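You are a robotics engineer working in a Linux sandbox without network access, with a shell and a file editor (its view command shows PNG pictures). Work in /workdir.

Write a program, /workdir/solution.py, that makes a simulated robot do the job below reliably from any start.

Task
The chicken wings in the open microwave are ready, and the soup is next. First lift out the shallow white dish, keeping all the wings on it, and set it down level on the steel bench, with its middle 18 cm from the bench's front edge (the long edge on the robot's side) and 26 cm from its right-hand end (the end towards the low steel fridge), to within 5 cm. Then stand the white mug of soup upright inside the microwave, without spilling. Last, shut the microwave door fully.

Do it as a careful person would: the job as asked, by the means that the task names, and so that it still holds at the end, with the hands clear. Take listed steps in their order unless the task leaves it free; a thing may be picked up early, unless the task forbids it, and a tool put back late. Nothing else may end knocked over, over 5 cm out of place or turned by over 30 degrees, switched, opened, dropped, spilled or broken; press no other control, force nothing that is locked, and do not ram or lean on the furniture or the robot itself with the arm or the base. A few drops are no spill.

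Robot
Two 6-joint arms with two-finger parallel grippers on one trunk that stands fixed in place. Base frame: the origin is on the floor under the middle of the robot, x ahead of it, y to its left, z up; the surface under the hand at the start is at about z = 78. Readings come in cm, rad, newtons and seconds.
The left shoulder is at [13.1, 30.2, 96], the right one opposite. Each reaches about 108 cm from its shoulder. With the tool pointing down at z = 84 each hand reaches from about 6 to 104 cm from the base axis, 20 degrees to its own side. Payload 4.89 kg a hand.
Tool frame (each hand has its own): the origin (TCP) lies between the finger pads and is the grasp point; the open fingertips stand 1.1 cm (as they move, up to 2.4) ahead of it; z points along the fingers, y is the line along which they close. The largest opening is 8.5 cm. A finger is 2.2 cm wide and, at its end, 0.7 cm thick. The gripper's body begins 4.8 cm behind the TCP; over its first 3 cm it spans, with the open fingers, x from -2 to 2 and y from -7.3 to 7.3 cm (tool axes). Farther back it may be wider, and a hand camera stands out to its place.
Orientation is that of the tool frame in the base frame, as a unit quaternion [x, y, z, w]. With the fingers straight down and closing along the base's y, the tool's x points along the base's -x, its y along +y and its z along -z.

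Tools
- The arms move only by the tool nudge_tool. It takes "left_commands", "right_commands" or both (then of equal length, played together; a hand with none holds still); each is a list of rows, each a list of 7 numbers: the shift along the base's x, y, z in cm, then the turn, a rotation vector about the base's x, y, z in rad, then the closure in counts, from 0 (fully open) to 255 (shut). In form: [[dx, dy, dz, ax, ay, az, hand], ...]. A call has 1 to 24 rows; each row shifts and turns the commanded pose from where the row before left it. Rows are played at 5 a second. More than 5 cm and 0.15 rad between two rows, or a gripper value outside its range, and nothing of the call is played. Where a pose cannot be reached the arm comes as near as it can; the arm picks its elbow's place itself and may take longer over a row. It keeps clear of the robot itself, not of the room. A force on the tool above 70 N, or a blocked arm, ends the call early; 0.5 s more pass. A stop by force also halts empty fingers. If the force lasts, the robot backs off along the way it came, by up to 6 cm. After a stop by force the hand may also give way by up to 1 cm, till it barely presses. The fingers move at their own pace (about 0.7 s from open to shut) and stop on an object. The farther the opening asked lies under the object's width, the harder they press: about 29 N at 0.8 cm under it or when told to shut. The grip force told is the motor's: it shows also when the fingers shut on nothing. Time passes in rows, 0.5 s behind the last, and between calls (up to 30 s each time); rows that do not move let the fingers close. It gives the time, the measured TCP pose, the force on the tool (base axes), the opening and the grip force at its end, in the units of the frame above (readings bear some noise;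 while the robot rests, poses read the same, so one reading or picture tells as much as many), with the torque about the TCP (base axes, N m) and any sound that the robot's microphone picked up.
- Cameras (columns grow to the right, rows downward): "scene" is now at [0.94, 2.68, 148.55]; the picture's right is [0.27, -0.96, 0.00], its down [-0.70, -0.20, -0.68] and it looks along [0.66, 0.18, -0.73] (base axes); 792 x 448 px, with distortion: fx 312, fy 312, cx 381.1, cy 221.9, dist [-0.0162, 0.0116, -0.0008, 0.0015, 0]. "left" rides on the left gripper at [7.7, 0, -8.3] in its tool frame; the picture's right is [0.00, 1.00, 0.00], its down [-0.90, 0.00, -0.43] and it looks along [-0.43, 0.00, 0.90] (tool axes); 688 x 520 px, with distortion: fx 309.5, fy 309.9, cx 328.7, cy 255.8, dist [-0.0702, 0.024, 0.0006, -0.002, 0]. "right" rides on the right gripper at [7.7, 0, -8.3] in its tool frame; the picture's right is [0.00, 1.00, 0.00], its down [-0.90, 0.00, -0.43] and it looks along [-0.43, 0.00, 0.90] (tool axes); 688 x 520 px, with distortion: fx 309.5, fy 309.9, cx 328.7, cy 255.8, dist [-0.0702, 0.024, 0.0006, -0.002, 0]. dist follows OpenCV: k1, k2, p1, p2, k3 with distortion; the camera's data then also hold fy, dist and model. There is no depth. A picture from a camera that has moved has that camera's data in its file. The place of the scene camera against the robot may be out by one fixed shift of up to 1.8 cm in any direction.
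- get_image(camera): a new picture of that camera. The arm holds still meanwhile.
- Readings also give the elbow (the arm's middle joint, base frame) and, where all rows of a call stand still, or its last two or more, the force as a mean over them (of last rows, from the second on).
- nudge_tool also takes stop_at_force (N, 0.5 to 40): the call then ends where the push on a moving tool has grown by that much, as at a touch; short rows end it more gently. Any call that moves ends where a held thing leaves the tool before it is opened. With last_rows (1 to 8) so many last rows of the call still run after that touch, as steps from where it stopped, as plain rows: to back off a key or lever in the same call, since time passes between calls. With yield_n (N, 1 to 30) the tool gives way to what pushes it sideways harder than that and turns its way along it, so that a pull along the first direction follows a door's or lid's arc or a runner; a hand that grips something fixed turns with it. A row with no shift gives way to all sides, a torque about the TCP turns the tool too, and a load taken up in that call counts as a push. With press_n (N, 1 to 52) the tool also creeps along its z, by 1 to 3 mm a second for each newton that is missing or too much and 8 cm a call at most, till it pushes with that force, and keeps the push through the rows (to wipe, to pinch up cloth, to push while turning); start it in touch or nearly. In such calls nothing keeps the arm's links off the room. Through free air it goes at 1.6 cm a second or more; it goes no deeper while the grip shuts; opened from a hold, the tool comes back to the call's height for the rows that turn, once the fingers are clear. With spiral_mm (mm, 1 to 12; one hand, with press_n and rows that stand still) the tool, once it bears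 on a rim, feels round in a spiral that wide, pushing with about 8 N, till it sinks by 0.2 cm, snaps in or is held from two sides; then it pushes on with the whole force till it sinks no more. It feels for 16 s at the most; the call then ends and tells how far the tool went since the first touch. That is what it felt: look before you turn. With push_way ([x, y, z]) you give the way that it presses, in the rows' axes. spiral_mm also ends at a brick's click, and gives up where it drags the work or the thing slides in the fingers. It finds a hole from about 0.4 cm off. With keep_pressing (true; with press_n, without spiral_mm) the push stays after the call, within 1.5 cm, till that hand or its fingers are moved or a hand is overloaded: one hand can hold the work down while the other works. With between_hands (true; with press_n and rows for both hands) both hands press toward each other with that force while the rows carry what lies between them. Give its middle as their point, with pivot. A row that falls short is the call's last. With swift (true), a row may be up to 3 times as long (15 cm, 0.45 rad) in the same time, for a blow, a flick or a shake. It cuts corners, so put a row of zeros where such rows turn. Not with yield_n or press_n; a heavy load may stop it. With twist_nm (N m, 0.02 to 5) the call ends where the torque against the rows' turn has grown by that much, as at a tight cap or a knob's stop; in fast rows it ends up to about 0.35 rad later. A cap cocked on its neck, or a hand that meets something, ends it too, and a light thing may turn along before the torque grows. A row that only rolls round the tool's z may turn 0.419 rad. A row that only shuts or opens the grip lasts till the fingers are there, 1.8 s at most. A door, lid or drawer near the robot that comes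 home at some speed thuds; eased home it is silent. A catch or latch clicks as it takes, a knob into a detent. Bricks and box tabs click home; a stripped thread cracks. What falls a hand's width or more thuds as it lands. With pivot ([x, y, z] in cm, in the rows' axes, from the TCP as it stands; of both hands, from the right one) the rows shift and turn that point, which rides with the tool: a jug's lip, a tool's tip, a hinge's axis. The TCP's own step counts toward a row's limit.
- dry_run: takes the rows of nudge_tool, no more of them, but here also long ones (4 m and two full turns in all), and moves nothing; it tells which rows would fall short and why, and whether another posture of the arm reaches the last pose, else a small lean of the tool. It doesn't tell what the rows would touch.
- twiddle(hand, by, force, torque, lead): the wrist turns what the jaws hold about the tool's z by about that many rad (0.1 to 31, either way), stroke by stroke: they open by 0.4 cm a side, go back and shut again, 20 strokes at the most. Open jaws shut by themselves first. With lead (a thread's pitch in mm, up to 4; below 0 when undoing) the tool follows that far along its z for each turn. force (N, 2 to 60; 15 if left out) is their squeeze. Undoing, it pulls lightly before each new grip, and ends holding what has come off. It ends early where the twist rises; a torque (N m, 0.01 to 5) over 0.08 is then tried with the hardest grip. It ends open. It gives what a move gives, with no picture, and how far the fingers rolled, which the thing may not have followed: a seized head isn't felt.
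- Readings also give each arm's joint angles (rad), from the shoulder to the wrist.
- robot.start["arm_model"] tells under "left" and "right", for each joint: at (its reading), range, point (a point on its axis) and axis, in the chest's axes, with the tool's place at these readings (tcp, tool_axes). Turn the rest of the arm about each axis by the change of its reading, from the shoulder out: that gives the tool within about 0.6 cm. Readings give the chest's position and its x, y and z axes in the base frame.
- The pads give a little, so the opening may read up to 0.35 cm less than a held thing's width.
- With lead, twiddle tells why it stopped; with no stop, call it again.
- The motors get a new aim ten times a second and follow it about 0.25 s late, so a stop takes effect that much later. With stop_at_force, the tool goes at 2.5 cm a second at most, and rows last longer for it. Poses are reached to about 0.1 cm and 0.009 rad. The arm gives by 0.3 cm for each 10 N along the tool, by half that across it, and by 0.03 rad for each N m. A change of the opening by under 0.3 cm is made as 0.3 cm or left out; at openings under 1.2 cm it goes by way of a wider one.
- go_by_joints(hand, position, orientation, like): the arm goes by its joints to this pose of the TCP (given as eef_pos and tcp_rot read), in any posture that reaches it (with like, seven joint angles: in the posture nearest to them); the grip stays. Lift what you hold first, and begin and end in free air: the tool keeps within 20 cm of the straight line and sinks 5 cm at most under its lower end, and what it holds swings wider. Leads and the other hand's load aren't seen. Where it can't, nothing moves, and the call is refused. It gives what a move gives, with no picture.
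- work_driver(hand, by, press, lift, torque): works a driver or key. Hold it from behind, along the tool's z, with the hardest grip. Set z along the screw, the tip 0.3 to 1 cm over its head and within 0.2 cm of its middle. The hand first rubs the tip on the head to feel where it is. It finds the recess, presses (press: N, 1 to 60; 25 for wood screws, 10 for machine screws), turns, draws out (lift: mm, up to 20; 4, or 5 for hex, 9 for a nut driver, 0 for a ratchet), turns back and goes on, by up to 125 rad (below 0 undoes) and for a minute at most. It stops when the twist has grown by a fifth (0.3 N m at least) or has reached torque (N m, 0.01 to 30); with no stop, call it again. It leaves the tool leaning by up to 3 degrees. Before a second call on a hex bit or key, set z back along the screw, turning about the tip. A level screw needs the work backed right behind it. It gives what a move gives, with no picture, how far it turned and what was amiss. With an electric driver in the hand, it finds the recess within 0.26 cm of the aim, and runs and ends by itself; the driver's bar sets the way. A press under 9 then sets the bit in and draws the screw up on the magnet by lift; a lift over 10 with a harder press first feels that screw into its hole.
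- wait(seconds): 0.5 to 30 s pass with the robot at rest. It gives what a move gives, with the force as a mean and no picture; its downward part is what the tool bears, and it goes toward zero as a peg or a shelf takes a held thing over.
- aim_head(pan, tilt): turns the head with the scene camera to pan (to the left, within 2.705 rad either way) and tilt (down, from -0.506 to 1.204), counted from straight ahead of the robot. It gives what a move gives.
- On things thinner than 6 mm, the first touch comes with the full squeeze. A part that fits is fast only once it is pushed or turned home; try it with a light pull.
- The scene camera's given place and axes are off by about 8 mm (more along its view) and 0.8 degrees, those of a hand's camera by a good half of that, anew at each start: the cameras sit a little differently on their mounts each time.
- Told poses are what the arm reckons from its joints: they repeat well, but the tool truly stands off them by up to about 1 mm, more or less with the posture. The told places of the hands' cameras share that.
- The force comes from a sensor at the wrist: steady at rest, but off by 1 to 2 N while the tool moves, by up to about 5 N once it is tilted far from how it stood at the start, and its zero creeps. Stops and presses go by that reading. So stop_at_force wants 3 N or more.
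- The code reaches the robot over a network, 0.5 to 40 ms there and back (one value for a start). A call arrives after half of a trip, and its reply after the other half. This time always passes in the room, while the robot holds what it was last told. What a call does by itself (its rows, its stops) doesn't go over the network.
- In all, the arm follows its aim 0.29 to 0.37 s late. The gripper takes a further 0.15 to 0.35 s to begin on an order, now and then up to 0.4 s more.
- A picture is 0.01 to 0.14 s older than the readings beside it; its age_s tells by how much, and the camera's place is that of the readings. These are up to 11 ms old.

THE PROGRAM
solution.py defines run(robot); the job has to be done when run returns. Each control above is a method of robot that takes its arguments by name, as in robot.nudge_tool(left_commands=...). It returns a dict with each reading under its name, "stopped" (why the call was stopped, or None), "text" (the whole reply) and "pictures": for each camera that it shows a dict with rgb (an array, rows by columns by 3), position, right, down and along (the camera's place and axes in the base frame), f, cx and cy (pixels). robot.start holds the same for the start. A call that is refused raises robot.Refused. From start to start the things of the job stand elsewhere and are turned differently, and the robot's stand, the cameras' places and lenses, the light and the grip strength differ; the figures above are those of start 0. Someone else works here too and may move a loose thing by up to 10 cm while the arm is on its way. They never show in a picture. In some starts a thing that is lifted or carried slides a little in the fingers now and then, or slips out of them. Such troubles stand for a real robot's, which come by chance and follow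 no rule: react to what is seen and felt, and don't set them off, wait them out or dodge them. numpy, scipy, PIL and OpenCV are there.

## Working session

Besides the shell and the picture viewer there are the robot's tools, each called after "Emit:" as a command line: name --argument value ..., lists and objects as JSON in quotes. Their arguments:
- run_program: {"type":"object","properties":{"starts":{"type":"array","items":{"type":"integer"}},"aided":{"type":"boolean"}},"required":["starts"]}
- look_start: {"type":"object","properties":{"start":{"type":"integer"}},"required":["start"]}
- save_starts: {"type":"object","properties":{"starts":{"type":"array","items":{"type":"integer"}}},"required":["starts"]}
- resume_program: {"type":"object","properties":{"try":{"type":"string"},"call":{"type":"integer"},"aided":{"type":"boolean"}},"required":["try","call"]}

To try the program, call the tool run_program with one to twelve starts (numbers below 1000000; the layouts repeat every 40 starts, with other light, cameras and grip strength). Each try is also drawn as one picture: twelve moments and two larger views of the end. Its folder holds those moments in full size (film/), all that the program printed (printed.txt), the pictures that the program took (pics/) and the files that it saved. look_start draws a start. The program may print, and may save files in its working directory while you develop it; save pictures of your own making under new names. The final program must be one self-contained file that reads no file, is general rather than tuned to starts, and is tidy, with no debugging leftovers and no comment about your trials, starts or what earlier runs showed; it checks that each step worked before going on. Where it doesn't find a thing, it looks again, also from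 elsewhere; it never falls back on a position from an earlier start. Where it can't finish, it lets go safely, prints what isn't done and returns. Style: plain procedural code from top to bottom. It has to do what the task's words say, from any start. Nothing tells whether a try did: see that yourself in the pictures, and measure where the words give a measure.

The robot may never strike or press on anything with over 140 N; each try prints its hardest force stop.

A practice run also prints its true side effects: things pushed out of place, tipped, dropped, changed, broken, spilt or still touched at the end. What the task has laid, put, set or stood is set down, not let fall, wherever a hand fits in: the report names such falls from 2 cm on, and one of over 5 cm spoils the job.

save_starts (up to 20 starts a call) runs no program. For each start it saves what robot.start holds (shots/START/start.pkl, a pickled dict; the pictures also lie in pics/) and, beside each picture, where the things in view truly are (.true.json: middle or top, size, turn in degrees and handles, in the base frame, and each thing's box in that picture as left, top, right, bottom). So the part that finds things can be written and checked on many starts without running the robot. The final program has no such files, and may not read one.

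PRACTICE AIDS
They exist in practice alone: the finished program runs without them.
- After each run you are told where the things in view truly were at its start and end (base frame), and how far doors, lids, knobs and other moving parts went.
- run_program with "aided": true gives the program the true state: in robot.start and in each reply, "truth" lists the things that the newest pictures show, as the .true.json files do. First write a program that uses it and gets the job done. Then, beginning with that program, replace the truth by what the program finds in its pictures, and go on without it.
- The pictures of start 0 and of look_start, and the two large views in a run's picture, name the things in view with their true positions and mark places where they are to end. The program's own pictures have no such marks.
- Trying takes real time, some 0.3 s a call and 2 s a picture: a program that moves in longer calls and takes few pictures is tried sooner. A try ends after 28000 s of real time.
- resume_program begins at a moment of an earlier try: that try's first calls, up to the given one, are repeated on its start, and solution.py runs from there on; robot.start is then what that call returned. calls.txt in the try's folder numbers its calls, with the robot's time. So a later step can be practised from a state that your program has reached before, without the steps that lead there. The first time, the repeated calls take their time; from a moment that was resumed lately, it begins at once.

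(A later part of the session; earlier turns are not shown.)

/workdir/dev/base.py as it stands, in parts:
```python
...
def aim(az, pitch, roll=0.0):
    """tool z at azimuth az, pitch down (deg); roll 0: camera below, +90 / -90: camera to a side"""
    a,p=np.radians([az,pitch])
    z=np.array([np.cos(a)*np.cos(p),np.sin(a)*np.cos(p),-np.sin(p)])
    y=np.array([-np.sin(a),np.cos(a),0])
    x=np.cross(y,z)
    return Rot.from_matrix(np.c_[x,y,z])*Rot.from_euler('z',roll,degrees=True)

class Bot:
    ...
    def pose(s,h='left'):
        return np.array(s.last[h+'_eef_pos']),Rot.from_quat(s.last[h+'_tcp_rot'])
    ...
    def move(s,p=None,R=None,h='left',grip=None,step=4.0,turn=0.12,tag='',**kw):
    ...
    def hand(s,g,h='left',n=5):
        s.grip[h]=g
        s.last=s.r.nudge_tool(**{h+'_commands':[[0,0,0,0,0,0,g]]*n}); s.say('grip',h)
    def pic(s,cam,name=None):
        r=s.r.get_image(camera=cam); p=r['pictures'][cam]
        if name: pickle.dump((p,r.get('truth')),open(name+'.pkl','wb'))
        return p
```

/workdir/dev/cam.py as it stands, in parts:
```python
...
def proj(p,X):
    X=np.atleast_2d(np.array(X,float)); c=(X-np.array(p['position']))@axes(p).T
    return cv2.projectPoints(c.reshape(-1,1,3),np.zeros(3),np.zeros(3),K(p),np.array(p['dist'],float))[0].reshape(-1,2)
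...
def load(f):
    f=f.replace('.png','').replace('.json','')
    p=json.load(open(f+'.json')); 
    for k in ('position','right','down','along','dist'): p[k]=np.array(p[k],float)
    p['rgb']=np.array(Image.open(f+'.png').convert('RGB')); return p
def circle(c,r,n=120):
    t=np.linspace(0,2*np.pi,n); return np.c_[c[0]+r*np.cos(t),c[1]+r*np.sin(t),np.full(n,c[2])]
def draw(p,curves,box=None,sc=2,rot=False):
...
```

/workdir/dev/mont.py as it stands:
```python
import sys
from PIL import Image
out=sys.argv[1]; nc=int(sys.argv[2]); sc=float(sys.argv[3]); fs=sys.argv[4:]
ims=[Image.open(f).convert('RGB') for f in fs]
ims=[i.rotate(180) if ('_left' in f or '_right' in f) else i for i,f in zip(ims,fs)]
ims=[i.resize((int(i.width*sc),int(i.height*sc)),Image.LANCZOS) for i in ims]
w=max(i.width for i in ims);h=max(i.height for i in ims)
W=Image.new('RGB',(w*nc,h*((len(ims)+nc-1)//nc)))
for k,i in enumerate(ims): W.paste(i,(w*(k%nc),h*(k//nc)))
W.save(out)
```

Emit:
run_program --starts '[0]' --aided true

```text
start 0: the program ran to its end; ended at 30 s after 23 calls; force stops 0; side effects: wing dish is still touched; picture: runs/004_start0/film.png
truly, at the start (base frame, cm): wing dish middle [111.2, 36.4, 96.7], turned -90.0 degrees; prep bench top [59.5, 48.0, 78.0], turned -90.0 degrees; mug middle [39.5, 30.9, 82.7], turned 42.0 degrees; microwave top [118.9, 38.8, 95.3], turned -90.0 degrees; microwave door middle [75.4, 57.3, 108.2], turned to 85.0 degrees (shut 0.0, open 105.0)
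truly, at the end (base frame, cm): wing dish middle [111.4, 35.7, 98.1], turned -93.0 degrees; prep bench top [59.5, 48.0, 78.0], turned -90.0 degrees; mug middle [39.5, 30.9, 82.7], turned 42.0 degrees; microwave door middle [75.4, 57.3, 108.2], turned to 85.0 degrees (shut 0.0, open 105.0); chicken drumette middle [105.2, 33.7, 99.8], turned 112.0 degrees; chicken wing flat middle [108.4, 34.6, 99.2], turned -67.0 degrees; chicken wing flat middle [112.2, 29.4, 99.1], turned -170.0 degrees; chicken drumette middle [111.8, 36.1, 99.0], turned 111.0 degrees; chicken drumette middle [107.9, 40.9, 99.0], turned 29.0 degrees; air filter flap middle [98.6, 32.1, 89.6], turned to 0.0 degrees (shut 0.0, open 60.0); chicken wing flat middle [115.2, 36.5, 98.5], turned -74.0 degrees; chicken drumette middle [118.5, 37.8, 98.0], turned 109.0 degrees; start key middle [96.0, 12.8, 99.8], slid to -0.0 (shut 0.0, open 0.2); stop key middle [96.0, 12.8, 103.1], slid to -0.0 (shut 0.0, open 0.2); double portion key middle [96.0, 12.8, 97.2], slid to -0.0 (shut 0.0, open 0.2); time key middle [96.0, 12.8, 105.9], slid to -0.0 (shut 0.0, open 0.2)
truly, parts that move: microwave door turns from 0 (shut) to 105 (open) degrees: 85 at the start, 85 to 85 on the way, 85 at the end; dial turns from 0 (shut) to 355 (open) degrees: 0 at the start, 0 to 0 on the way, 0 at the end; kitchen scale tare button slides from 0 (shut) to 2 (open) mm: -0 at the start, -0 to -0 on the way, -0 at the end; number eight key slides from 0 (shut) to 2 (open) mm: -0 at the start, -0 to -0 on the way, -0 at the end; number two key slides from 0 (shut) to 2 (open) mm: -0 at the start, -0 to -0 on the way, -0 at the end; number zero key slides from 0 (shut) to 2 (open) mm: -0 at the start, -0 to -0 on the way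, -0 at the end; number five key slides from 0 (shut) to 2 (open) mm: -0 at the start, -0 to -0 on the way, -0 at the end; number three key slides from 0 (shut) to 2 (open) mm: -0 at the start, -0 to -0 on the way, -0 at the end
.0] F [0.2, 0.6, 0.2] T [-0.08, 0.04, 0.0] w 8.53 gf 0.0 q [0.101, -0.279, 0.0, 1.529, 1.25, 1.566, 0.099]   
r t 4.9 p [62.11, -15.03, 107.97] F [2.0, 1.1, -1.0] T [0.02, 0.05, 0.06] w 8.53 gf 0.0 q [-0.059, 0.091, 0.0, 2.089, 2.824, 0.803, -0.752]   
a t 7.1 p [54.99, 25.98, 115.01] F [0.8, -0.1, 0.4] T [-0.06, 0.08, 0.02] w 8.53 gf 0.1 q [0.201, -0.126, 0.0, 1.836, 2.084, 1.885, -0.117]   
b t 9.5 p [84.96, 30.83, 102.92] F [1.7, -0.6, 1.3] T [-0.01, 0.24, 0.07] w 1.72 gf 0.0 q [0.049, 0.578, 0.0, 1.288, 2.288, 1.826, -1.054]   
c t 11.0 p [99.65, 29.72, 102.29] F [1.2, 0.1, 0.6] T [-0.11, 0.14, 0.02] w 1.72 gf 0.0 q [0.054, 1.028, 0.0, 0.501, 1.948, 1.831, -1.049]   
d t 15.1 p [101.7, 30.89, 97.94] F [-0.6, -0.3, 3.4] T [-0.02, 0.11, 0.05] w 1.72 gf 0.1 q [0.04, 1.114, 0.0, 0.449, 1.986, 1.826, -1.063]   
up t 15.9 p [101.63, 30.87, 97.95] F [1.5, 0.2, 2.1] T [-0.06, 0.09, 0.03] w 1.72 gf 0.1 q [0.04, 1.108, 0.0, 0.457, 1.99, 1.826, -1.063]   
grip t 17.9 p [101.62, 30.9, 97.99] F [1.5, 0.9, 3.0] T [-0.4, 0.2, 0.05] w 0.4 gf 25.9 q [0.037, 1.117, 0.0, 0.433, 1.962, 1.813, -1.059]   
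lift t 19.2 p [101.58, 30.95, 98.37] F [1.2, 0.1, -4.9] T [-0.35, 0.74, 0.06] w 0.44 gf 26.8 q [0.038, 1.114, 0.0, 0.429, 1.96, 1.824, -1.063]   
{'name': 'wing dish', 'centre': [111.4, 35.9, 96.9], 'size': [22.4, 22.4, 2.7], 'yaw': -94.0, 'tilt': 1, 'foot_top_z': [95.2, 98.5]}
lift t 21.6 p [101.61, 30.88, 99.35] F [1.3, 0.2, -5.5] T [-0.38, 0.72, 0.01] w 0.56 gf 27.8 q [0.04, 1.1, 0.0, 0.443, 1.976, 1.829, -1.063]   
{'name': 'wing dish', 'centre': [111.5, 35.8, 97.3], 'size': [22.4, 22.4, 2.7], 'yaw': -94.0, 'tilt': 4, 'foot_top_z': [94.9, 99.7]}
lift t 22.9 p [101.59, 30.9, 100.0] F [1.6, 0.1, -6.1] T [-0.35, 0.76, 0.03] w 0.64 gf 29.0 q [0.04, 1.1, 0.0, 0.426, 1.958, 1.829, -1.063]   
{'name': 'wing dish', 'centre': [111.4, 35.8, 97.6], 'size': [22.4, 22.4, 2.7], 'yaw': -93.0, 'tilt': 6, 'foot_top_z': [94.8, 100.5]}
lift t 24.1 p [101.62, 30.85, 100.69] F [1.2, -0.1, -6.2] T [-0.34, 0.69, 0.04] w 0.64 gf 28.4 q [0.04, 1.115, 0.0, 0.37, 1.909, 1.822, -1.061]   
{'name': 'wing dish', 'centre': [111.4, 35.7, 98.2], 'size': [22.4, 22.4, 2.7], 'yaw': -93.0, 'tilt': 7, 'foot_top_z': [95.0, 101.3]}
wait t 29.7 p [101.62, 30.85, 100.69] F [1.1, -0.3, -6.1] T [-0.32, 0.68, 0.04] w 0.64 gf 29.2 q [0.04, 1.115, 0.0, 0.37, 1.909, 1.822, -1.061]   
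{'name': 'wing dish', 'centre': [111.4, 35.7, 98.1], 'size': [22.4, 22.4, 2.7], 'yaw': -93.0, 'tilt': 7, 'foot_top_z': [95.0, 101.3]}
```

```bash
cd /workdir; ls runs/004_start0/pics/*.png; python3 dev/mont.py /tmp/a.png 2 1 $(ls runs/004_start0/pics/*.png | grep -v 000_ | sed -n '1p;2p;3p;4p;9p;10p')
```

```text
runs/004_start0/pics/000_left.png
runs/004_start0/pics/000_right.png
runs/004_start0/pics/000_scene.png
runs/004_start0/pics/006_left.png
runs/004_start0/pics/008_left.png
runs/004_start0/pics/011_left.png
runs/004_start0/pics/014_left.png
runs/004_start0/pics/016_left.png
runs/004_start0/pics/019_left.png
runs/004_start0/pics/021_left.png
runs/004_start0/pics/023_left.png
runs/004_start0/pics/024_right.png
runs/004_start0/pics/027_left.png
```

View /tmp/a.png

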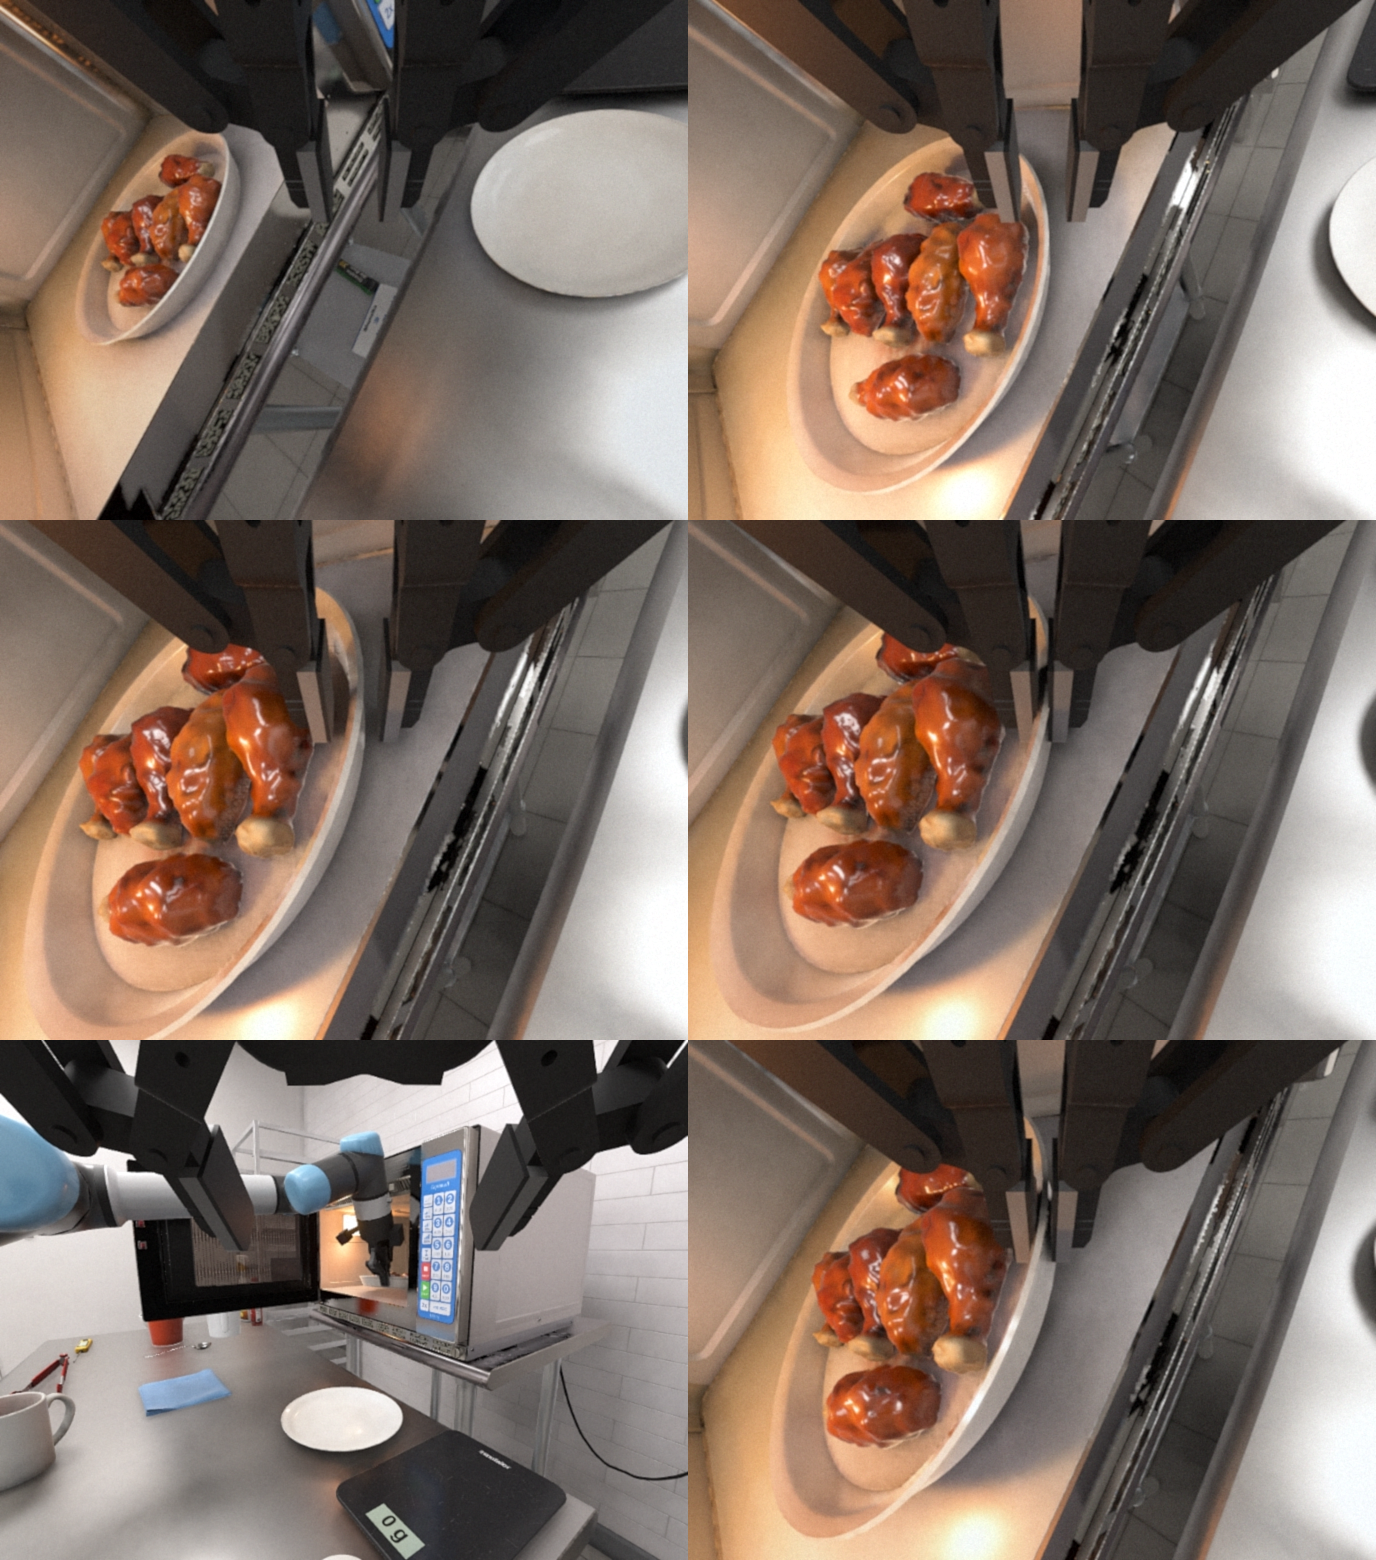

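```bash
cd /workdir; cat > dev/kin.py <<'E'
import numpy as np
from scipy.spatial.transform import Rotation as Rot
from base import aim
BASE=np.array([6,42,96.])
LIM=np.array([[-2.967,2.967],[-1.658,1.954],[0.035,2.862],[-1.152,4.765],[-2.967,2.967],[-3.054,3.054]])
def ik(p,R):
    M=R.as_matrix(); z=M[:,2]; W=np.array(p,float)-24.2*z; d=W-BASE; r=np.hypot(*d[:2])
    if r<13.5: return None
    psi=np.arctan2(d[1],d[0])+np.arcsin(13.4/r)
    u=np.array([np.cos(psi),np.sin(psi),0]); v=np.array([-u[1],u[0],0]); k=np.array([0,0,1.])
    a=np.cross(z,v); a/=np.linalg.norm(a)   # wrist-2 link direction
    q6=np.arccos(z@v)
    w2=W-10*a; w1=w2+12.7*v; s=(w1-BASE)@u; h=(w1-BASE)@k; D=np.hypot(s,h)
    c=(D*D-42.5**2-39.2**2)/(2*42.5*39.2)
    if abs(c)>1: return None
    q4=np.arccos(c); q2=np.arctan2(s,h)-np.arctan2(39.2*np.sin(q4),42.5+39.2*np.cos(q4))
    phi=np.arctan2(-a@k,a@u); q5=q2+q4-phi
    q7=-np.arctan2(np.cross(-a,M[:,0])@z,-a@M[:,0])
    E=BASE+42.5*(np.sin(q2)*u+np.cos(q2)*k)
    caps=[('upper',BASE-13.8*v,E-13.8*v,5.5),('elbow',E-14*v,E+0*v,6),('fore',E-.7*v,w1,4.0),('w1',w1+2*v,w2,4.2),
          ('w2',w2-1.5*a,W,4.2),('w3',W-2*z,W+10*z,4.2),('body',W+10*z,np.array(p)-9*z,4.3),
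          ('link',np.array(p)-6.3*z+5.3*M[:,1],np.array(p)-6.3*z-5.3*M[:,1],2.3),
          ('cam',np.array(p)-9*z+7.9*M[:,0]+1.5*M[:,1],np.array(p)-9*z+7.9*M[:,0]-1.5*M[:,1],2.3)]
    return np.array([-psi,q2,q4,q5,q6,q7]),caps
def boxd(P,lo,hi):
    return np.linalg.norm(np.maximum(np.maximum(np.array(lo)-P,P-np.array(hi)),0),axis=1)
def world(by,ang=85):
    a=np.radians(ang); e=np.array([-np.sin(a),-np.cos(a),0]); n=np.array([-np.cos(a),np.sin(a),0]); H=np.array([97.1,by+11.1,0])
    loc=lambda P:np.c_[(P-H)@e,(P-H)@n,P[:,2]]
    return {'door':lambda P:boxd(loc(P),[-1,-1.5,90.3],[44,1.5,126]),
     'hooks':lambda P:boxd(loc(P),[39,-4,101],[42,0,112]),
     'handle':lambda P:boxd(loc(P),[39,0,95],[41.5,7,118]),
     'bench':lambda P:boxd(P,[24.5,by-64,60],[94.5,by+64,78]),
     'top':lambda P:boxd(P,[98.7,by-44,117],[150,by+12,126]),
     'floor':lambda P:boxd(P,[98.7,by-44,88],[150,by+12,95.3]),
     'shelf':lambda P:boxd(P,[94,by-46,84],[150,by+16,88]),
     'panel':lambda P:boxd(P,[95.7,by-44,88],[150,by-33,126]),
     'rwall':lambda P:boxd(P,[98.7,by-44,88],[150,by-28.2,126]),
     'jug':lambda P:boxd(P,[64,by+24,78],[84,by+40,96]),
     'spray':lambda P:boxd(P,[78,by+28,78],[94,by+48,108]),
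     'tub':lambda P:boxd(P,[52,by+31,78],[66,by+46,92]),
     'base':lambda P:np.linalg.norm(P-np.c_[np.full(len(P),6),np.full(len(P),42),np.clip(P[:,2],60,97)],axis=1)-6.5}
def clear(p,R,by,ang=85,top=3):
    s=ik(p,R)
    if s is None: return None
    q,caps=s; out=[]
    for n,a,b,r in caps:
        P=np.linspace(a,b,25)
        for m,f in world(by,ang).items():
            if m=='base' and n in('upper','elbow'): continue
            out.append((round(float(f(P).min()-r),1),n,m))
        if n in ('w2','w3','body','link','cam','w1'):
            U=np.linspace(caps[0][1],caps[0][2],30); out.append((round(float(np.linalg.norm(P[:,None]-U,axis=2).min()-r-5.5),1),n,'upper'))
    return np.round(q,2),sorted(out)[:top]
def dirv(az): return np.array([np.cos(np.radians(az)),np.sin(np.radians(az)),0])
E
cat > /tmp/t.py <<'E'
import sys; sys.path.insert(0,'/workdir/dev')
from kin import *
print(clear([101.7,30.89,97.94],aim(30,62,90),48)); print(clear([77.66,36.12,109.46],aim(0,35),48)); print(clear([88,36,103],aim(0,20),48,90.5))
for by in (43,63):
  for az in (0,10,20,30,40):
    R=aim(az,62,90); z=R.as_matrix()[:,2]; P=np.array([111.3,by-11.6,96.1])-10.05*dirv(az)-2.4*z
    print(by,az,clear(P,R,by),clear(P+[0,0,3],R,by,top=1))
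for by in (43,63):
  for az in (10,20,30):
   for pi in (25,32):
    print('mug',by,az,pi,clear([108,by-10,103.5],aim(az,pi),by))
from cam import *
ims=[]
for s,c in [(0,'left'),(0,'right'),(0,'scene'),(1,'scene'),(3,'left'),(8,'scene')]:
    p=load(f'/workdir/shots/{s}/pics/000_{c}'); m=[t for t in json.load(open(f'/workdir/shots/{s}/pics/000_{c}.true.json'))['things'] if t['name']=='mug'][0]
    x,y,_=m['centre']; u=proj(p,m['centre'])[0].astype(int)
    ims.append(draw(p,[(circle([x,y,87.5],3.9,40),(0,255,0)),(circle([x,y,78],3.9,40),(0,0,255)),(m['handles'],(255,0,255))],(u[0]-45,u[1]-45,u[0]+45,u[1]+45),5))
Image.fromarray(np.vstack([np.hstack(ims[:3]),np.hstack(ims[3:])])).save('/tmp/a.png')
E
python3 /tmp/t.py
```

```text
(array([ 0.04,  1.11,  0.45,  1.98,  1.32, -1.06]), [(1.0, 'w3', 'top'), (2.6, 'w2', 'top'), (2.8, 'body', 'top')])
(array([-0.15,  0.28,  1.87,  3.11,  1.69, -0.08]), [(1.0, 'w1', 'door'), (2.5, 'w1', 'hooks'), (2.7, 'fore', 'door')])
(array([-0.13,  0.67,  1.67,  3.56,  1.69, -0.04]), [(1.4, 'w1', 'hooks'), (3.5, 'fore', 'hooks'), (3.6, 'w1', 'door')])
43 0 (array([-0.03,  0.96,  0.76,  2.2 ,  1.59, -1.6 ]), [(1.0, 'w1', 'door'), (1.9, 'fore', 'door'), (2.9, 'fore', 'hooks')]) (array([-0.03,  0.94,  0.7 ,  2.14,  1.59, -1.6 ]), [(1.0, 'w1', 'door')])
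43 10 (array([ 0.01,  0.99,  0.7 ,  2.17,  1.48, -1.4 ]), [(3.1, 'w3', 'top'), (3.7, 'body', 'top'), (4.1, 'fore', 'door')]) (array([ 0.01,  0.98,  0.64,  2.1 ,  1.48, -1.4 ]), [(1.6, 'body', 'top')])
43 20 (array([ 0.06,  1.05,  0.57,  2.07,  1.38, -1.21]), [(2.3, 'w3', 'top'), (3.2, 'body', 'top'), (4.4, 'w2', 'top')]) (array([ 0.06,  1.05,  0.49,  2.  ,  1.38, -1.21]), [(1.0, 'body', 'top')])
43 30 (array([ 0.1 ,  1.18,  0.31,  1.89,  1.29, -1.01]), [(1.0, 'w3', 'top'), (2.6, 'body', 'top'), (2.7, 'w2', 'top')]) (array([ 0.1 ,  1.23,  0.13,  1.77,  1.29, -1.01]), [(-0.2, 'w3', 'top')])
43 40 None None
63 0 (array([-0.27,  0.95,  0.77,  2.19,  1.7 , -1.81]), [(3.4, 'w1', 'door'), (3.4, 'w3', 'top'), (3.9, 'body', 'top')]) (array([-0.27,  0.94,  0.71,  2.12,  1.7 , -1.81]), [(1.9, 'body', 'top')])
63 10 (array([-0.23,  0.95,  0.77,  2.21,  1.6 , -1.62]), [(3.1, 'w3', 'top'), (3.7, 'body', 'top'), (5.4, 'w2', 'top')]) (array([-0.23,  0.94,  0.71,  2.14,  1.6 , -1.62]), [(1.6, 'body', 'top')])
63 20 (array([-0.18,  0.98,  0.71,  2.17,  1.49, -1.42]), [(2.3, 'w3', 'top'), (3.2, 'body', 'top'), (4.4, 'w2', 'top')]) (array([-0.18,  0.97,  0.65,  2.11,  1.49, -1.42]), [(1.0, 'body', 'top')])
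63 30 (array([-0.14,  1.04,  0.59,  2.09,  1.39, -1.22]), [(1.0, 'w3', 'top'), (2.6, 'body', 'top'), (2.7, 'w2', 'top')]) (array([-0.14,  1.04,  0.52,  2.01,  1.39, -1.22]), [(-0.2, 'w3', 'top')])
63 40 (array([-0.09,  1.15,  0.36,  1.92,  1.3 , -1.02]), [(-0.9, 'w3', 'top'), (0.4, 'w3', 'rwall'), (0.5, 'w2', 'top')]) (array([-0.09,  1.18,  0.22,  1.82,  1.3 , -1.02]), [(-2.0, 'w3', 'top')])
mug 43 10 25 (array([-0.01,  1.11,  0.72,  2.96,  1.42,  0.07]), [(0.8, 'fore', 'hooks'), (2.9, 'cam', 'floor'), (3.1, 'fore', 'door')])
mug 43 10 32 (array([-0.01,  1.1 ,  0.67,  2.77,  1.43,  0.09]), [(0.8, 'fore', 'hooks'), (2.2, 'body', 'top'), (2.2, 'w3', 'top')])
mug 43 20 25 (array([0.04, 1.17, 0.61, 2.88, 1.22, 0.17]), [(2.6, 'cam', 'floor'), (3.1, 'fore', 'hooks'), (3.7, 'body', 'top')])
mug 43 20 32 (array([0.03, 1.15, 0.56, 2.69, 1.25, 0.21]), [(1.9, 'w3', 'top'), (2.0, 'body', 'top'), (2.7, 'fore', 'hooks')])
mug 43 30 25 (array([0.08, 1.26, 0.42, 2.73, 1.03, 0.28]), [(2.5, 'cam', 'floor'), (3.3, 'w3', 'top'), (3.4, 'body', 'top')])
mug 43 30 32 (array([0.07, 1.24, 0.37, 2.54, 1.08, 0.34]), [(1.3, 'w3', 'top'), (1.8, 'body', 'top'), (4.0, 'cam', 'floor')])
mug 63 10 25 (array([-0.26,  1.09,  0.76,  2.99,  1.64, -0.03]), [(2.9, 'cam', 'floor'), (3.9, 'body', 'top'), (4.0, 'w3', 'top')])
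mug 63 10 32 (array([-0.25,  1.08,  0.71,  2.8 ,  1.64, -0.04]), [(2.2, 'body', 'top'), (2.2, 'w3', 'top'), (4.3, 'cam', 'floor')])
mug 63 20 25 (array([-0.21,  1.12,  0.71,  2.96,  1.44,  0.06]), [(2.6, 'cam', 'floor'), (3.7, 'body', 'top'), (3.8, 'w3', 'top')])
mug 63 20 32 (array([-0.21,  1.1 ,  0.66,  2.77,  1.45,  0.07]), [(1.9, 'w3', 'top'), (2.0, 'body', 'top'), (4.1, 'cam', 'floor')])
mug 63 30 25 (array([-0.16,  1.17,  0.61,  2.88,  1.24,  0.16]), [(2.5, 'cam', 'floor'), (3.3, 'w3', 'top'), (3.4, 'body', 'top')])
mug 63 30 32 (array([-0.17,  1.15,  0.56,  2.69,  1.27,  0.19]), [(1.3, 'w3', 'top'), (1.8, 'body', 'top'), (4.0, 'cam', 'floor')])Traceback (most recent call last):
  File "/tmp/t.py", line 18, in <module>
    Image.fromarray(np.vstack([np.hstack(ims[:3]),np.hstack(ims[3:])])).save('/tmp/a.png')
                                                  ~~~~~~~~~^^^^^^^^^
    return _nx.concatenate(arrs, 1, dtype=dtype, casting=casting)
           ~~~~~~~~~~~~~~~^^^^^^^^^^^^^^^^^^^^^^^^^^^^^^^^^^^^^^^
ValueError: all the input array dimensions except for the concatenation axis must match exactly, but along dimension 0, the array at index 0 has size 450 and the array at index 1 has size 0
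```

View /tmp/a.png

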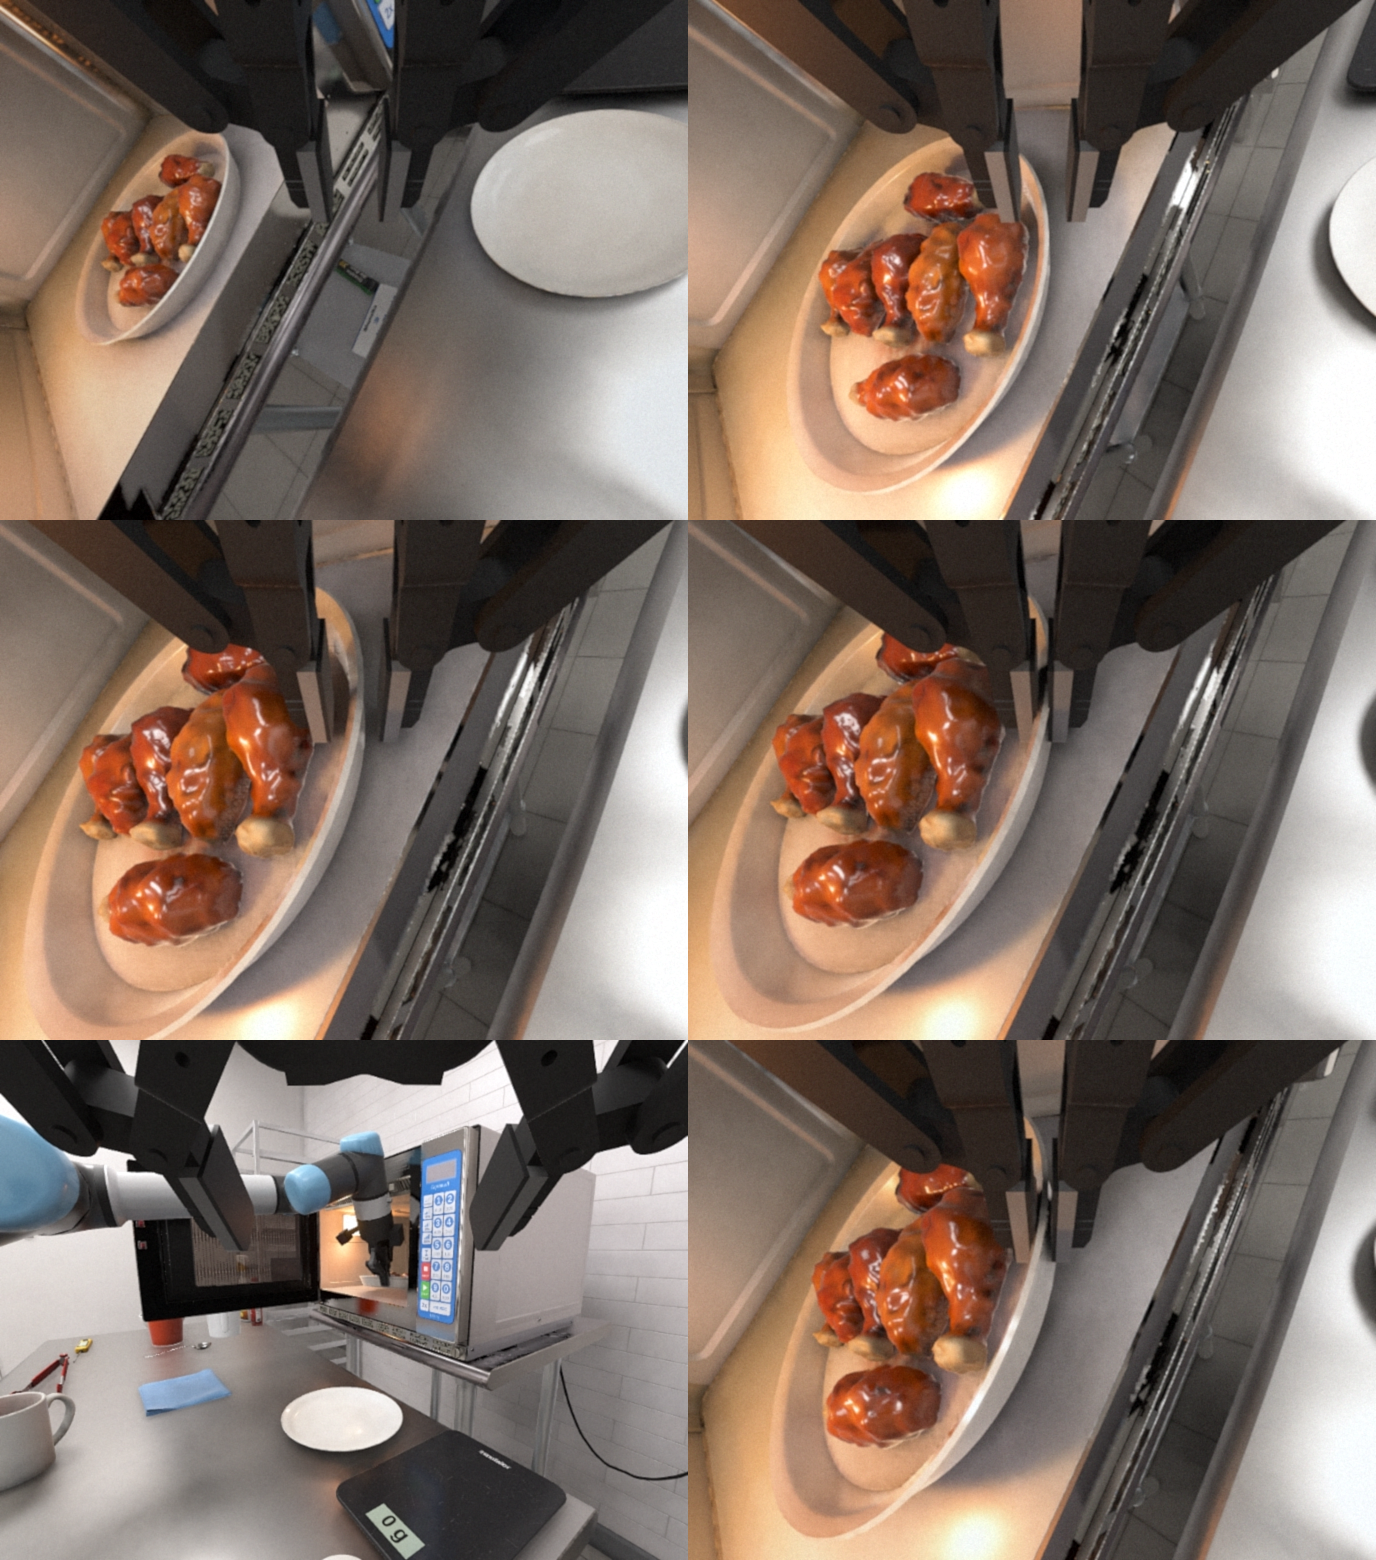

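```bash
cd /workdir; sed -i "s/q6=np.arccos(z@v)/q6=np.arccos(-z@v)/; s/('w1',w1+2\*v,w2,4.2)/('w1',w1+3.2*v,w2,4.3)/" dev/kin.py; cat > /tmp/t.py <<'E'
import sys; sys.path.insert(0,'/workdir/dev')
from cam import *
ims=[]
for s,c in [(0,'left'),(0,'right'),(0,'scene'),(1,'scene'),(2,'left'),(8,'scene')]:
    p=load(f'/workdir/shots/{s}/pics/000_{c}'); m=[t for t in json.load(open(f'/workdir/shots/{s}/pics/000_{c}.true.json'))['things'] if t['name']=='mug'][0]
    x,y,_=m['centre']; u=proj(p,m['centre'])[0].astype(int)
    ims.append(draw(p,[(circle([x,y,87.5],3.9,40),(0,255,0)),(circle([x,y,78],3.9,40),(0,0,255)),(m['handles'],(255,0,255))],(u[0]-45,u[1]-45,u[0]+45,u[1]+45),4))
Image.fromarray(np.vstack([np.hstack(ims[:3]),np.hstack(ims[3:])])).save('/tmp/b.png')
E
python3 /tmp/t.py
```

```text
(no output)
```

View /tmp/b.png

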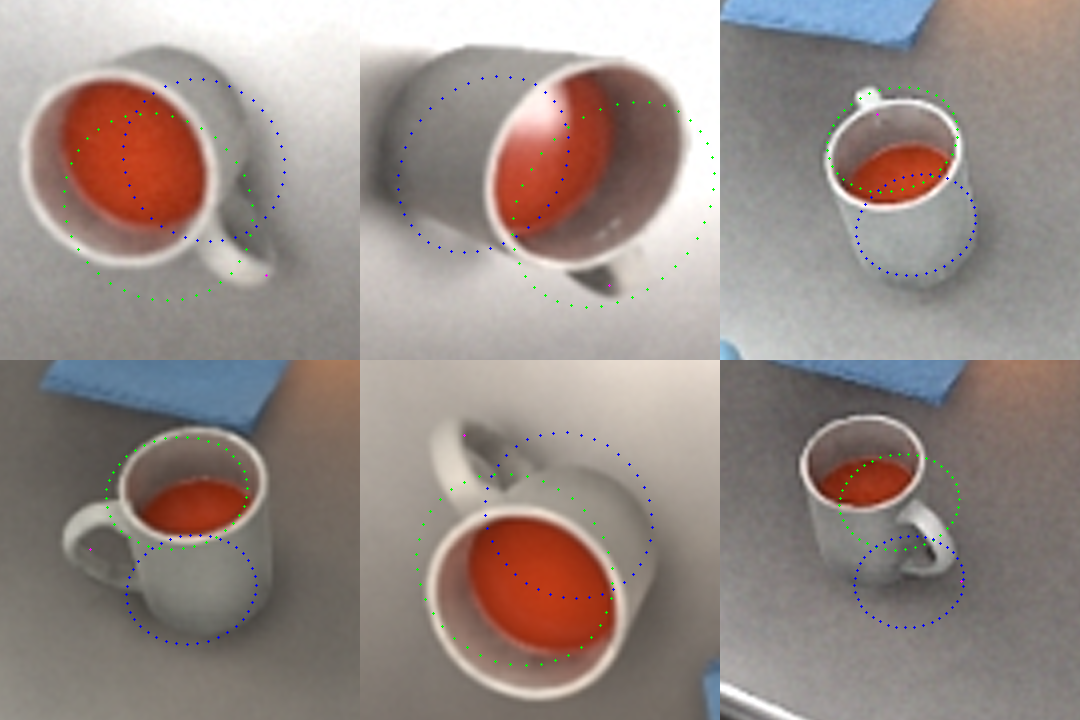

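```bash
cd /workdir; cat > dev/e3.py <<'E'
def dirv(az): return np.array([np.cos(np.radians(az)),np.sin(np.radians(az)),0])
def wrap(a): return (a+180)%360-180
T={}
def upd(r):
    for t in r.get('truth') or []: T[t['name']]=t
def show(b,name):
    upd(b.last); t=T[name]; print('    >',name,t['centre'],t.get('yaw'),t.get('tilt'),t.get('now'))
def mugpos():
    m=T['mug']; return (np.array(m['centre'])-1.9*dirv(m['yaw']))*[1,1,0],m['yaw']
def turnto(b,p,a0,a1,**kw):
    n=int(abs(a1-a0)//100)+1; p0=b.pose()[0]
    for k in range(1,n+1): b.move(p0+(np.array(p)-p0)*k/n,aim(a0+(a1-a0)*k/n,90),**kw)
def run(robot):
    b=Bot(robot); upd(robot.start); by=T['prep bench']['top'][1]; Z=np.array([0,0,1.])
    show(b,'mug'); show(b,'wing dish')
    b.move([42,-45,125],None,h='right',tag='r')
    m,h=mugpos()
    d=m[:2]-[6,42]; psi=np.degrees(np.arctan2(d[1],d[0])+np.arcsin(13.4/np.hypot(*d)))
    a=psi+np.clip(wrap(h-psi),-160,160)
    turnto(b,m+105*Z,0,a,tag='over'); show(b,'mug')
    m,h=mugpos()
    b.move(m+92*Z,aim(a,90),tag='near'); show(b,'mug')
    m,h=mugpos()
    b.move(m+92*Z,aim(a,90),tag='near')
    b.move(m+85*Z,aim(a,90),step=0.5,stop_at_force=6,tag='down'); show(b,'mug')
    b.hand(255); show(b,'mug')
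    b.move(m+89*Z,aim(a,90),step=1,tag='lift'); show(b,'mug')
    S=np.array([72,by-19,0]); a1=15-wrap(h-a)
    mid=np.array([max(m[0],40),by-19,89])
    turnto(b,mid,a,a1,step=2,turn=.08,tag='mid'); show(b,'mug')
    b.move(S+89*Z,aim(a1,90),step=2,tag='stage'); show(b,'mug')
    b.move(S+84*Z,aim(a1,90),step=0.4,stop_at_force=4,tag='set'); show(b,'mug')
    b.hand(0); b.move(S+100*Z,aim(a1,90),tag='up'); show(b,'mug')
    # dish
    az=17; R=aim(az,62,90); z=R.as_matrix()[:,2]
    b.move([78,by-20,105],R,grip=205,tag='a'); b.pic('left'); b.last=robot.wait(seconds=0.5); show(b,'wing dish')
    def grasp():
        d=np.array(T['wing dish']['centre']); return np.array([d[0],d[1],95.3+0.9])-10.05*dirv(az)-2.4*z
    P=grasp()
    b.move(P-4*z-[6,0,0],R,tag='b'); show(b,'wing dish'); P=grasp()
    b.move(P-4*z,R,tag='c'); show(b,'wing dish')
    b.move(P+1.2*z,R,step=0.3,stop_at_force=7,tag='d'); show(b,'wing dish')
    b.hand(255); show(b,'wing dish')
    P=b.pose()[0]
    R2=aim(az,55,90)
    b.move(P+[-0.3,0,1.2],R2,step=0.3,turn=0.03,tag='lift'); show(b,'wing dish')
    b.move(P+[-1,0,2.2],R2,step=0.3,turn=0.03,tag='lift'); show(b,'wing dish')
    b.move(P+[-13,-2,2.2],R2,step=1.2,tag='out'); show(b,'wing dish')
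    b.move(P+[-30,-6,2.2],R2,step=1.5,tag='out'); show(b,'wing dish')
    G=np.array([42.5,by-38,0]); az2=45; R3=aim(az2,55,90); off=P[2]-95.3
    Q=G-11.2*dirv(az2)
    b.move(Q+96*Z,R3,step=2,tag='over'); show(b,'wing dish')
    b.move(Q+(78+off+2.5)*Z,R3,step=1.5,tag='low'); show(b,'wing dish')
    b.move(Q+(78+off-1)*Z,R3,step=0.3,stop_at_force=4,tag='set'); show(b,'wing dish')
    b.move(b.pose()[0],aim(az2,61,90),turn=0.03,tag='lev'); show(b,'wing dish')
    b.hand(205); show(b,'wing dish')
    b.move(b.pose()[0]-6*aim(az2,62,90).as_matrix()[:,2],None,step=1,tag='off'); show(b,'wing dish')
    b.move(b.pose()[0]+12*Z,None,tag='off'); show(b,'wing dish')
    # mug
    R=aim(17,28); z=R.as_matrix()[:,2]
    b.move(S+85.5*Z-12*z+8*Z,R,grip=0,tag='pre'); b.pic('left'); b.last=robot.wait(seconds=0.5); show(b,'mug')
    m,h=mugpos(); P=m+85.5*Z-0.2*dirv(17)
    b.move(P-8*z,R,tag='pre'); b.pic('left'); show(b,'mug')
    b.move(P,R,step=0.5,stop_at_force=6,tag='in'); b.pic('left'); show(b,'mug')
    b.hand(255); show(b,'mug')
    b.move(P+2*Z,R,step=0.7,tag='lift'); show(b,'mug')
    b.move([80,by-17,104.3],R,step=1.5,tag='up'); b.pic('left'); show(b,'mug')
    b.move([96,by-13.5,104.3],R,step=1.5,tag='fw'); show(b,'mug')
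    b.move([108,by-11.5,104.3],R,step=1.2,tag='in'); show(b,'mug')
    b.move([108,by-11.5,102],R,step=0.3,stop_at_force=4,tag='set'); show(b,'mug')
    b.hand(0); show(b,'mug')
    b.move(b.pose()[0]-9*dirv(17),R,step=1,tag='back'); show(b,'mug')
    b.move([75,by-20,108],R,tag='back'); b.pic('left'); show(b,'mug')
    # door
    H=np.array([97.1,by+11.1,0])
    def at(th,gap):
        t=np.radians(th); e=np.array([-np.sin(t),-np.cos(t),0]); n=np.array([-np.cos(t),np.sin(t),0])
        R=aim(-th*0.55,45); return H+35*e+(1.5+gap)*n+121*Z-2.4*R.as_matrix()[:,2],R
    b.move([50,by-15,135],aim(0,60),grip=255,tag='d0')
    p,R=at(85,6); b.move(p+14*Z,R,tag='d1'); b.move(p,R,tag='d2'); b.pic('left'); b.last=robot.wait(seconds=0.5)
    for th in (85,75,65,55,45,35,25,15,8,4):
        b.move(*at(th,0.3),step=1.2,tag='th%d'%th); show(b,'microwave door')
    for th in (2,1,0,-1,-2):
        b.move(*at(th,0.3),step=0.2,stop_at_force=25,tag='th%d'%th); show(b,'microwave door'); print(b.last['text'][-200:])
        if b.last['stopped']: break
    b.move(b.pose()[0]-[12,0,0],None,tag='away'); show(b,'microwave door'); b.pic('left')
E
cat dev/base.py dev/e3.py > solution.py
```

```text
(no output)
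```

Emit:
run_program --starts '[1]' --aided true

```text
start 1: the program ran to its end; ended at 138 s after 71 calls; force stops 0; side effects: none; picture: runs/005_start1/film.png
truly, at the start (base frame, cm): wing dish middle [111.3, 31.4, 96.7], turned -90.0 degrees; prep bench top [59.5, 43.0, 78.0], turned -90.0 degrees; mug middle [40.4, 30.7, 82.7], turned 124.0 degrees; microwave door middle [75.4, 52.3, 108.2], turned to 85.0 degrees (shut 0.0, open 105.0)
truly, at the end (base frame, cm): wing dish middle [42.0, 5.5, 79.4], turned -58.0 degrees; prep bench top [59.5, 43.0, 78.0], turned -90.0 degrees; mug middle [110.1, 32.0, 100.1], turned 17.0 degrees; microwave door middle [96.9, 32.3, 108.2], turned to 0.0 degrees (shut 0.0, open 105.0); defrost key middle [96.0, 7.8, 114.8], slid to -0.0 (shut 0.0, open 0.2); half power key middle [96.0, 7.8, 112.8], slid to -0.0 (shut 0.0, open 0.2); number one key middle [96.0, 5.5, 114.1], slid to -0.0 (shut 0.0, open 0.2); medium power key middle [96.0, 7.8, 110.7], slid to -0.0 (shut 0.0, open 0.2); full power key middle [96.0, 7.8, 108.7], slid to -0.0 (shut 0.0, open 0.2); number two key middle [96.0, 3.3, 114.1], slid to -0.0 (shut 0.0, open 0.2); number three key middle [96.0, 5.5, 110.6], slid to -0.0 (shut 0.0, open 0.2); number four key middle [96.0, 3.3, 110.6], slid to -0.0 (shut 0.0, open 0.2); time key middle [96.0, 7.8, 105.9], slid to -0.0 (shut 0.0, open 0.2); number five key middle [96.0, 5.5, 107.1], slid to -0.0 (shut 0.0, open 0.2); number six key middle [96.0, 3.3, 107.1], slid to -0.0 (shut 0.0, open 0.2); stop key middle [96.0, 7.8, 103.1], slid to -0.0 (shut 0.0, open 0.2)
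truly, parts that move: microwave door turns from 0 (shut) to 105 (open) degrees: 85 at the start, 0 to 85 on the way, 0 at the end; utensil drawer slides from 0 (shut) to 360 (open) mm: 0 at the start, 0 to 0 on the way, 0 at the end; air filter flap turns from 0 (shut) to 60 (open) degrees: 0 at the start, 0 to 0 on the way, 0 at the end; double portion key slides from 0 (shut) to 2 (open) mm: -0 at the start, -0 to -0 on the way, -0 at the end; start key slides from 0 (shut) to 2 (open) mm: -0 at the start, -0 to -0 on the way, -0 at the end; ten more seconds key slides from 0 (shut) to 2 (open) mm: -0 at the start, -0 to -0 on the way, -0 at the end; stop key slides from 0 (shut) to 2 (open) mm: -0 at the start, -0 to -0 on the way, -0 at the end; number nine key slides from 0 (shut) to 2 (open) mm: -0 at the start, -0 to -0 on the way, -0 at the end
, 0.17, 0.04] w 0.0 gf 26.3 q [0.084, 0.407, 0.0, 1.222, 2.41, 1.531, -0.047]   
    > microwave door [91.7, 33.0, 108.2] None None 13.8
th8 t 129.0 p [88.75, 19.8, 122.75] F [-1.2, -1.5, 1.5] T [0.14, 0.08, 0.09] w 0.0 gf 25.5 q [0.113, 0.525, 0.0, 1.045, 2.361, 1.602, 0.031]   
    > microwave door [94.3, 32.5, 108.2] None None 6.9
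th4 t 130.2 p [91.17, 19.37, 122.63] F [-0.3, -2.1, 2.2] T [0.19, 0.25, 0.14] w 0.0 gf 26.3 q [0.124, 0.599, 0.0, 0.932, 2.318, 1.63, 0.058]   
    > microwave door [96.9, 32.3, 108.2] None None 0.0
th2 t 132.2 p [92.34, 19.26, 122.71] F [-0.5, -1.6, 1.5] T [0.12, 0.18, 0.1] w 0.0 gf 25.9 q [0.127, 0.637, 0.0, 0.869, 2.29, 1.646, 0.073]   
    > microwave door [96.9, 32.3, 108.2] None None 0.0
 136.3]
left joints allow a turn about the tool's z of: [3.142, -2.967]
chest position: [0.0, 0.01, 95.99]
chest axes: [[1.0, 0.0, 0.0], [0.0, 1.0, 0.0], [0.0, 0.0, 1.0]]
head pan, tilt: [0.393, 0.82]
th1 t 133.7 p [93.03, 19.1, 122.73] F [-1.5, -1.5, 1.7] T [0.13, 0.12, 0.1] w 0.0 gf 25.5 q [0.131, 0.665, 0.0, 0.817, 2.258, 1.656, 0.093]   
    > microwave door [96.9, 32.3, 108.2] None None -0.0
136.29]
left joints allow a turn about the tool's z of: [3.142, -2.967]
chest position: [0.0, 0.01, 95.99]
chest axes: [[1.0, 0.0, 0.0], [0.0, 1.0, 0.0], [0.0, 0.0, 1.0]]
head pan, tilt: [0.393, 0.82]
th0 t 134.9 p [93.04, 19.09, 122.74] F [-19.4, 0.4, 1.5] T [0.14, 0.39, 0.18] w 0.0 gf 26.3 q [0.133, 0.668, 0.0, 0.808, 2.25, 1.66, 0.091]   
    > microwave door [96.9, 32.3, 108.2] None None -0.0
nts allow a turn about the tool's z of: [3.142, -2.967]
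chest position: [-0.05, 0.02, 95.99]
chest axes: [[1.0, 0.0, 0.0006], [0.0, 1.0, -0.0001], [-0.0006, 0.0001, 1.0]]
head pan, tilt: [0.393, 0.82]
th-1 t 136.5 p [93.04, 19.07, 122.74] F [-6.6, -1.7, 1.7] T [0.18, 0.23, 0.12] w 0.0 gf 26.0 q [0.134, 0.668, 0.0, 0.81, 2.25, 1.665, 0.103] STOP stopped in row 5 (left hand): the force on the tool changed by as much as was asked; the commanded pose now lies on the row's line, as far along as the tool got 
    > microwave door [96.9, 32.3, 108.2] None None -0.0
.0, 1.0]]
head pan, tilt: [0.393, 0.82]
stopped in row 5 (left hand): the force on the tool changed by as much as was asked; the commanded pose now lies on the row's line, as far along as the tool got
away t 137.7 p [81.22, 19.16, 122.75] F [-0.7, -1.5, 1.1] T [0.13, 0.11, 0.09] w 0.0 gf 26.0 q [0.161, 0.354, 0.0, 1.302, 2.445, 1.691, 0.115]   
    > microwave door [96.9, 32.3, 108.2] None None 0.0
```

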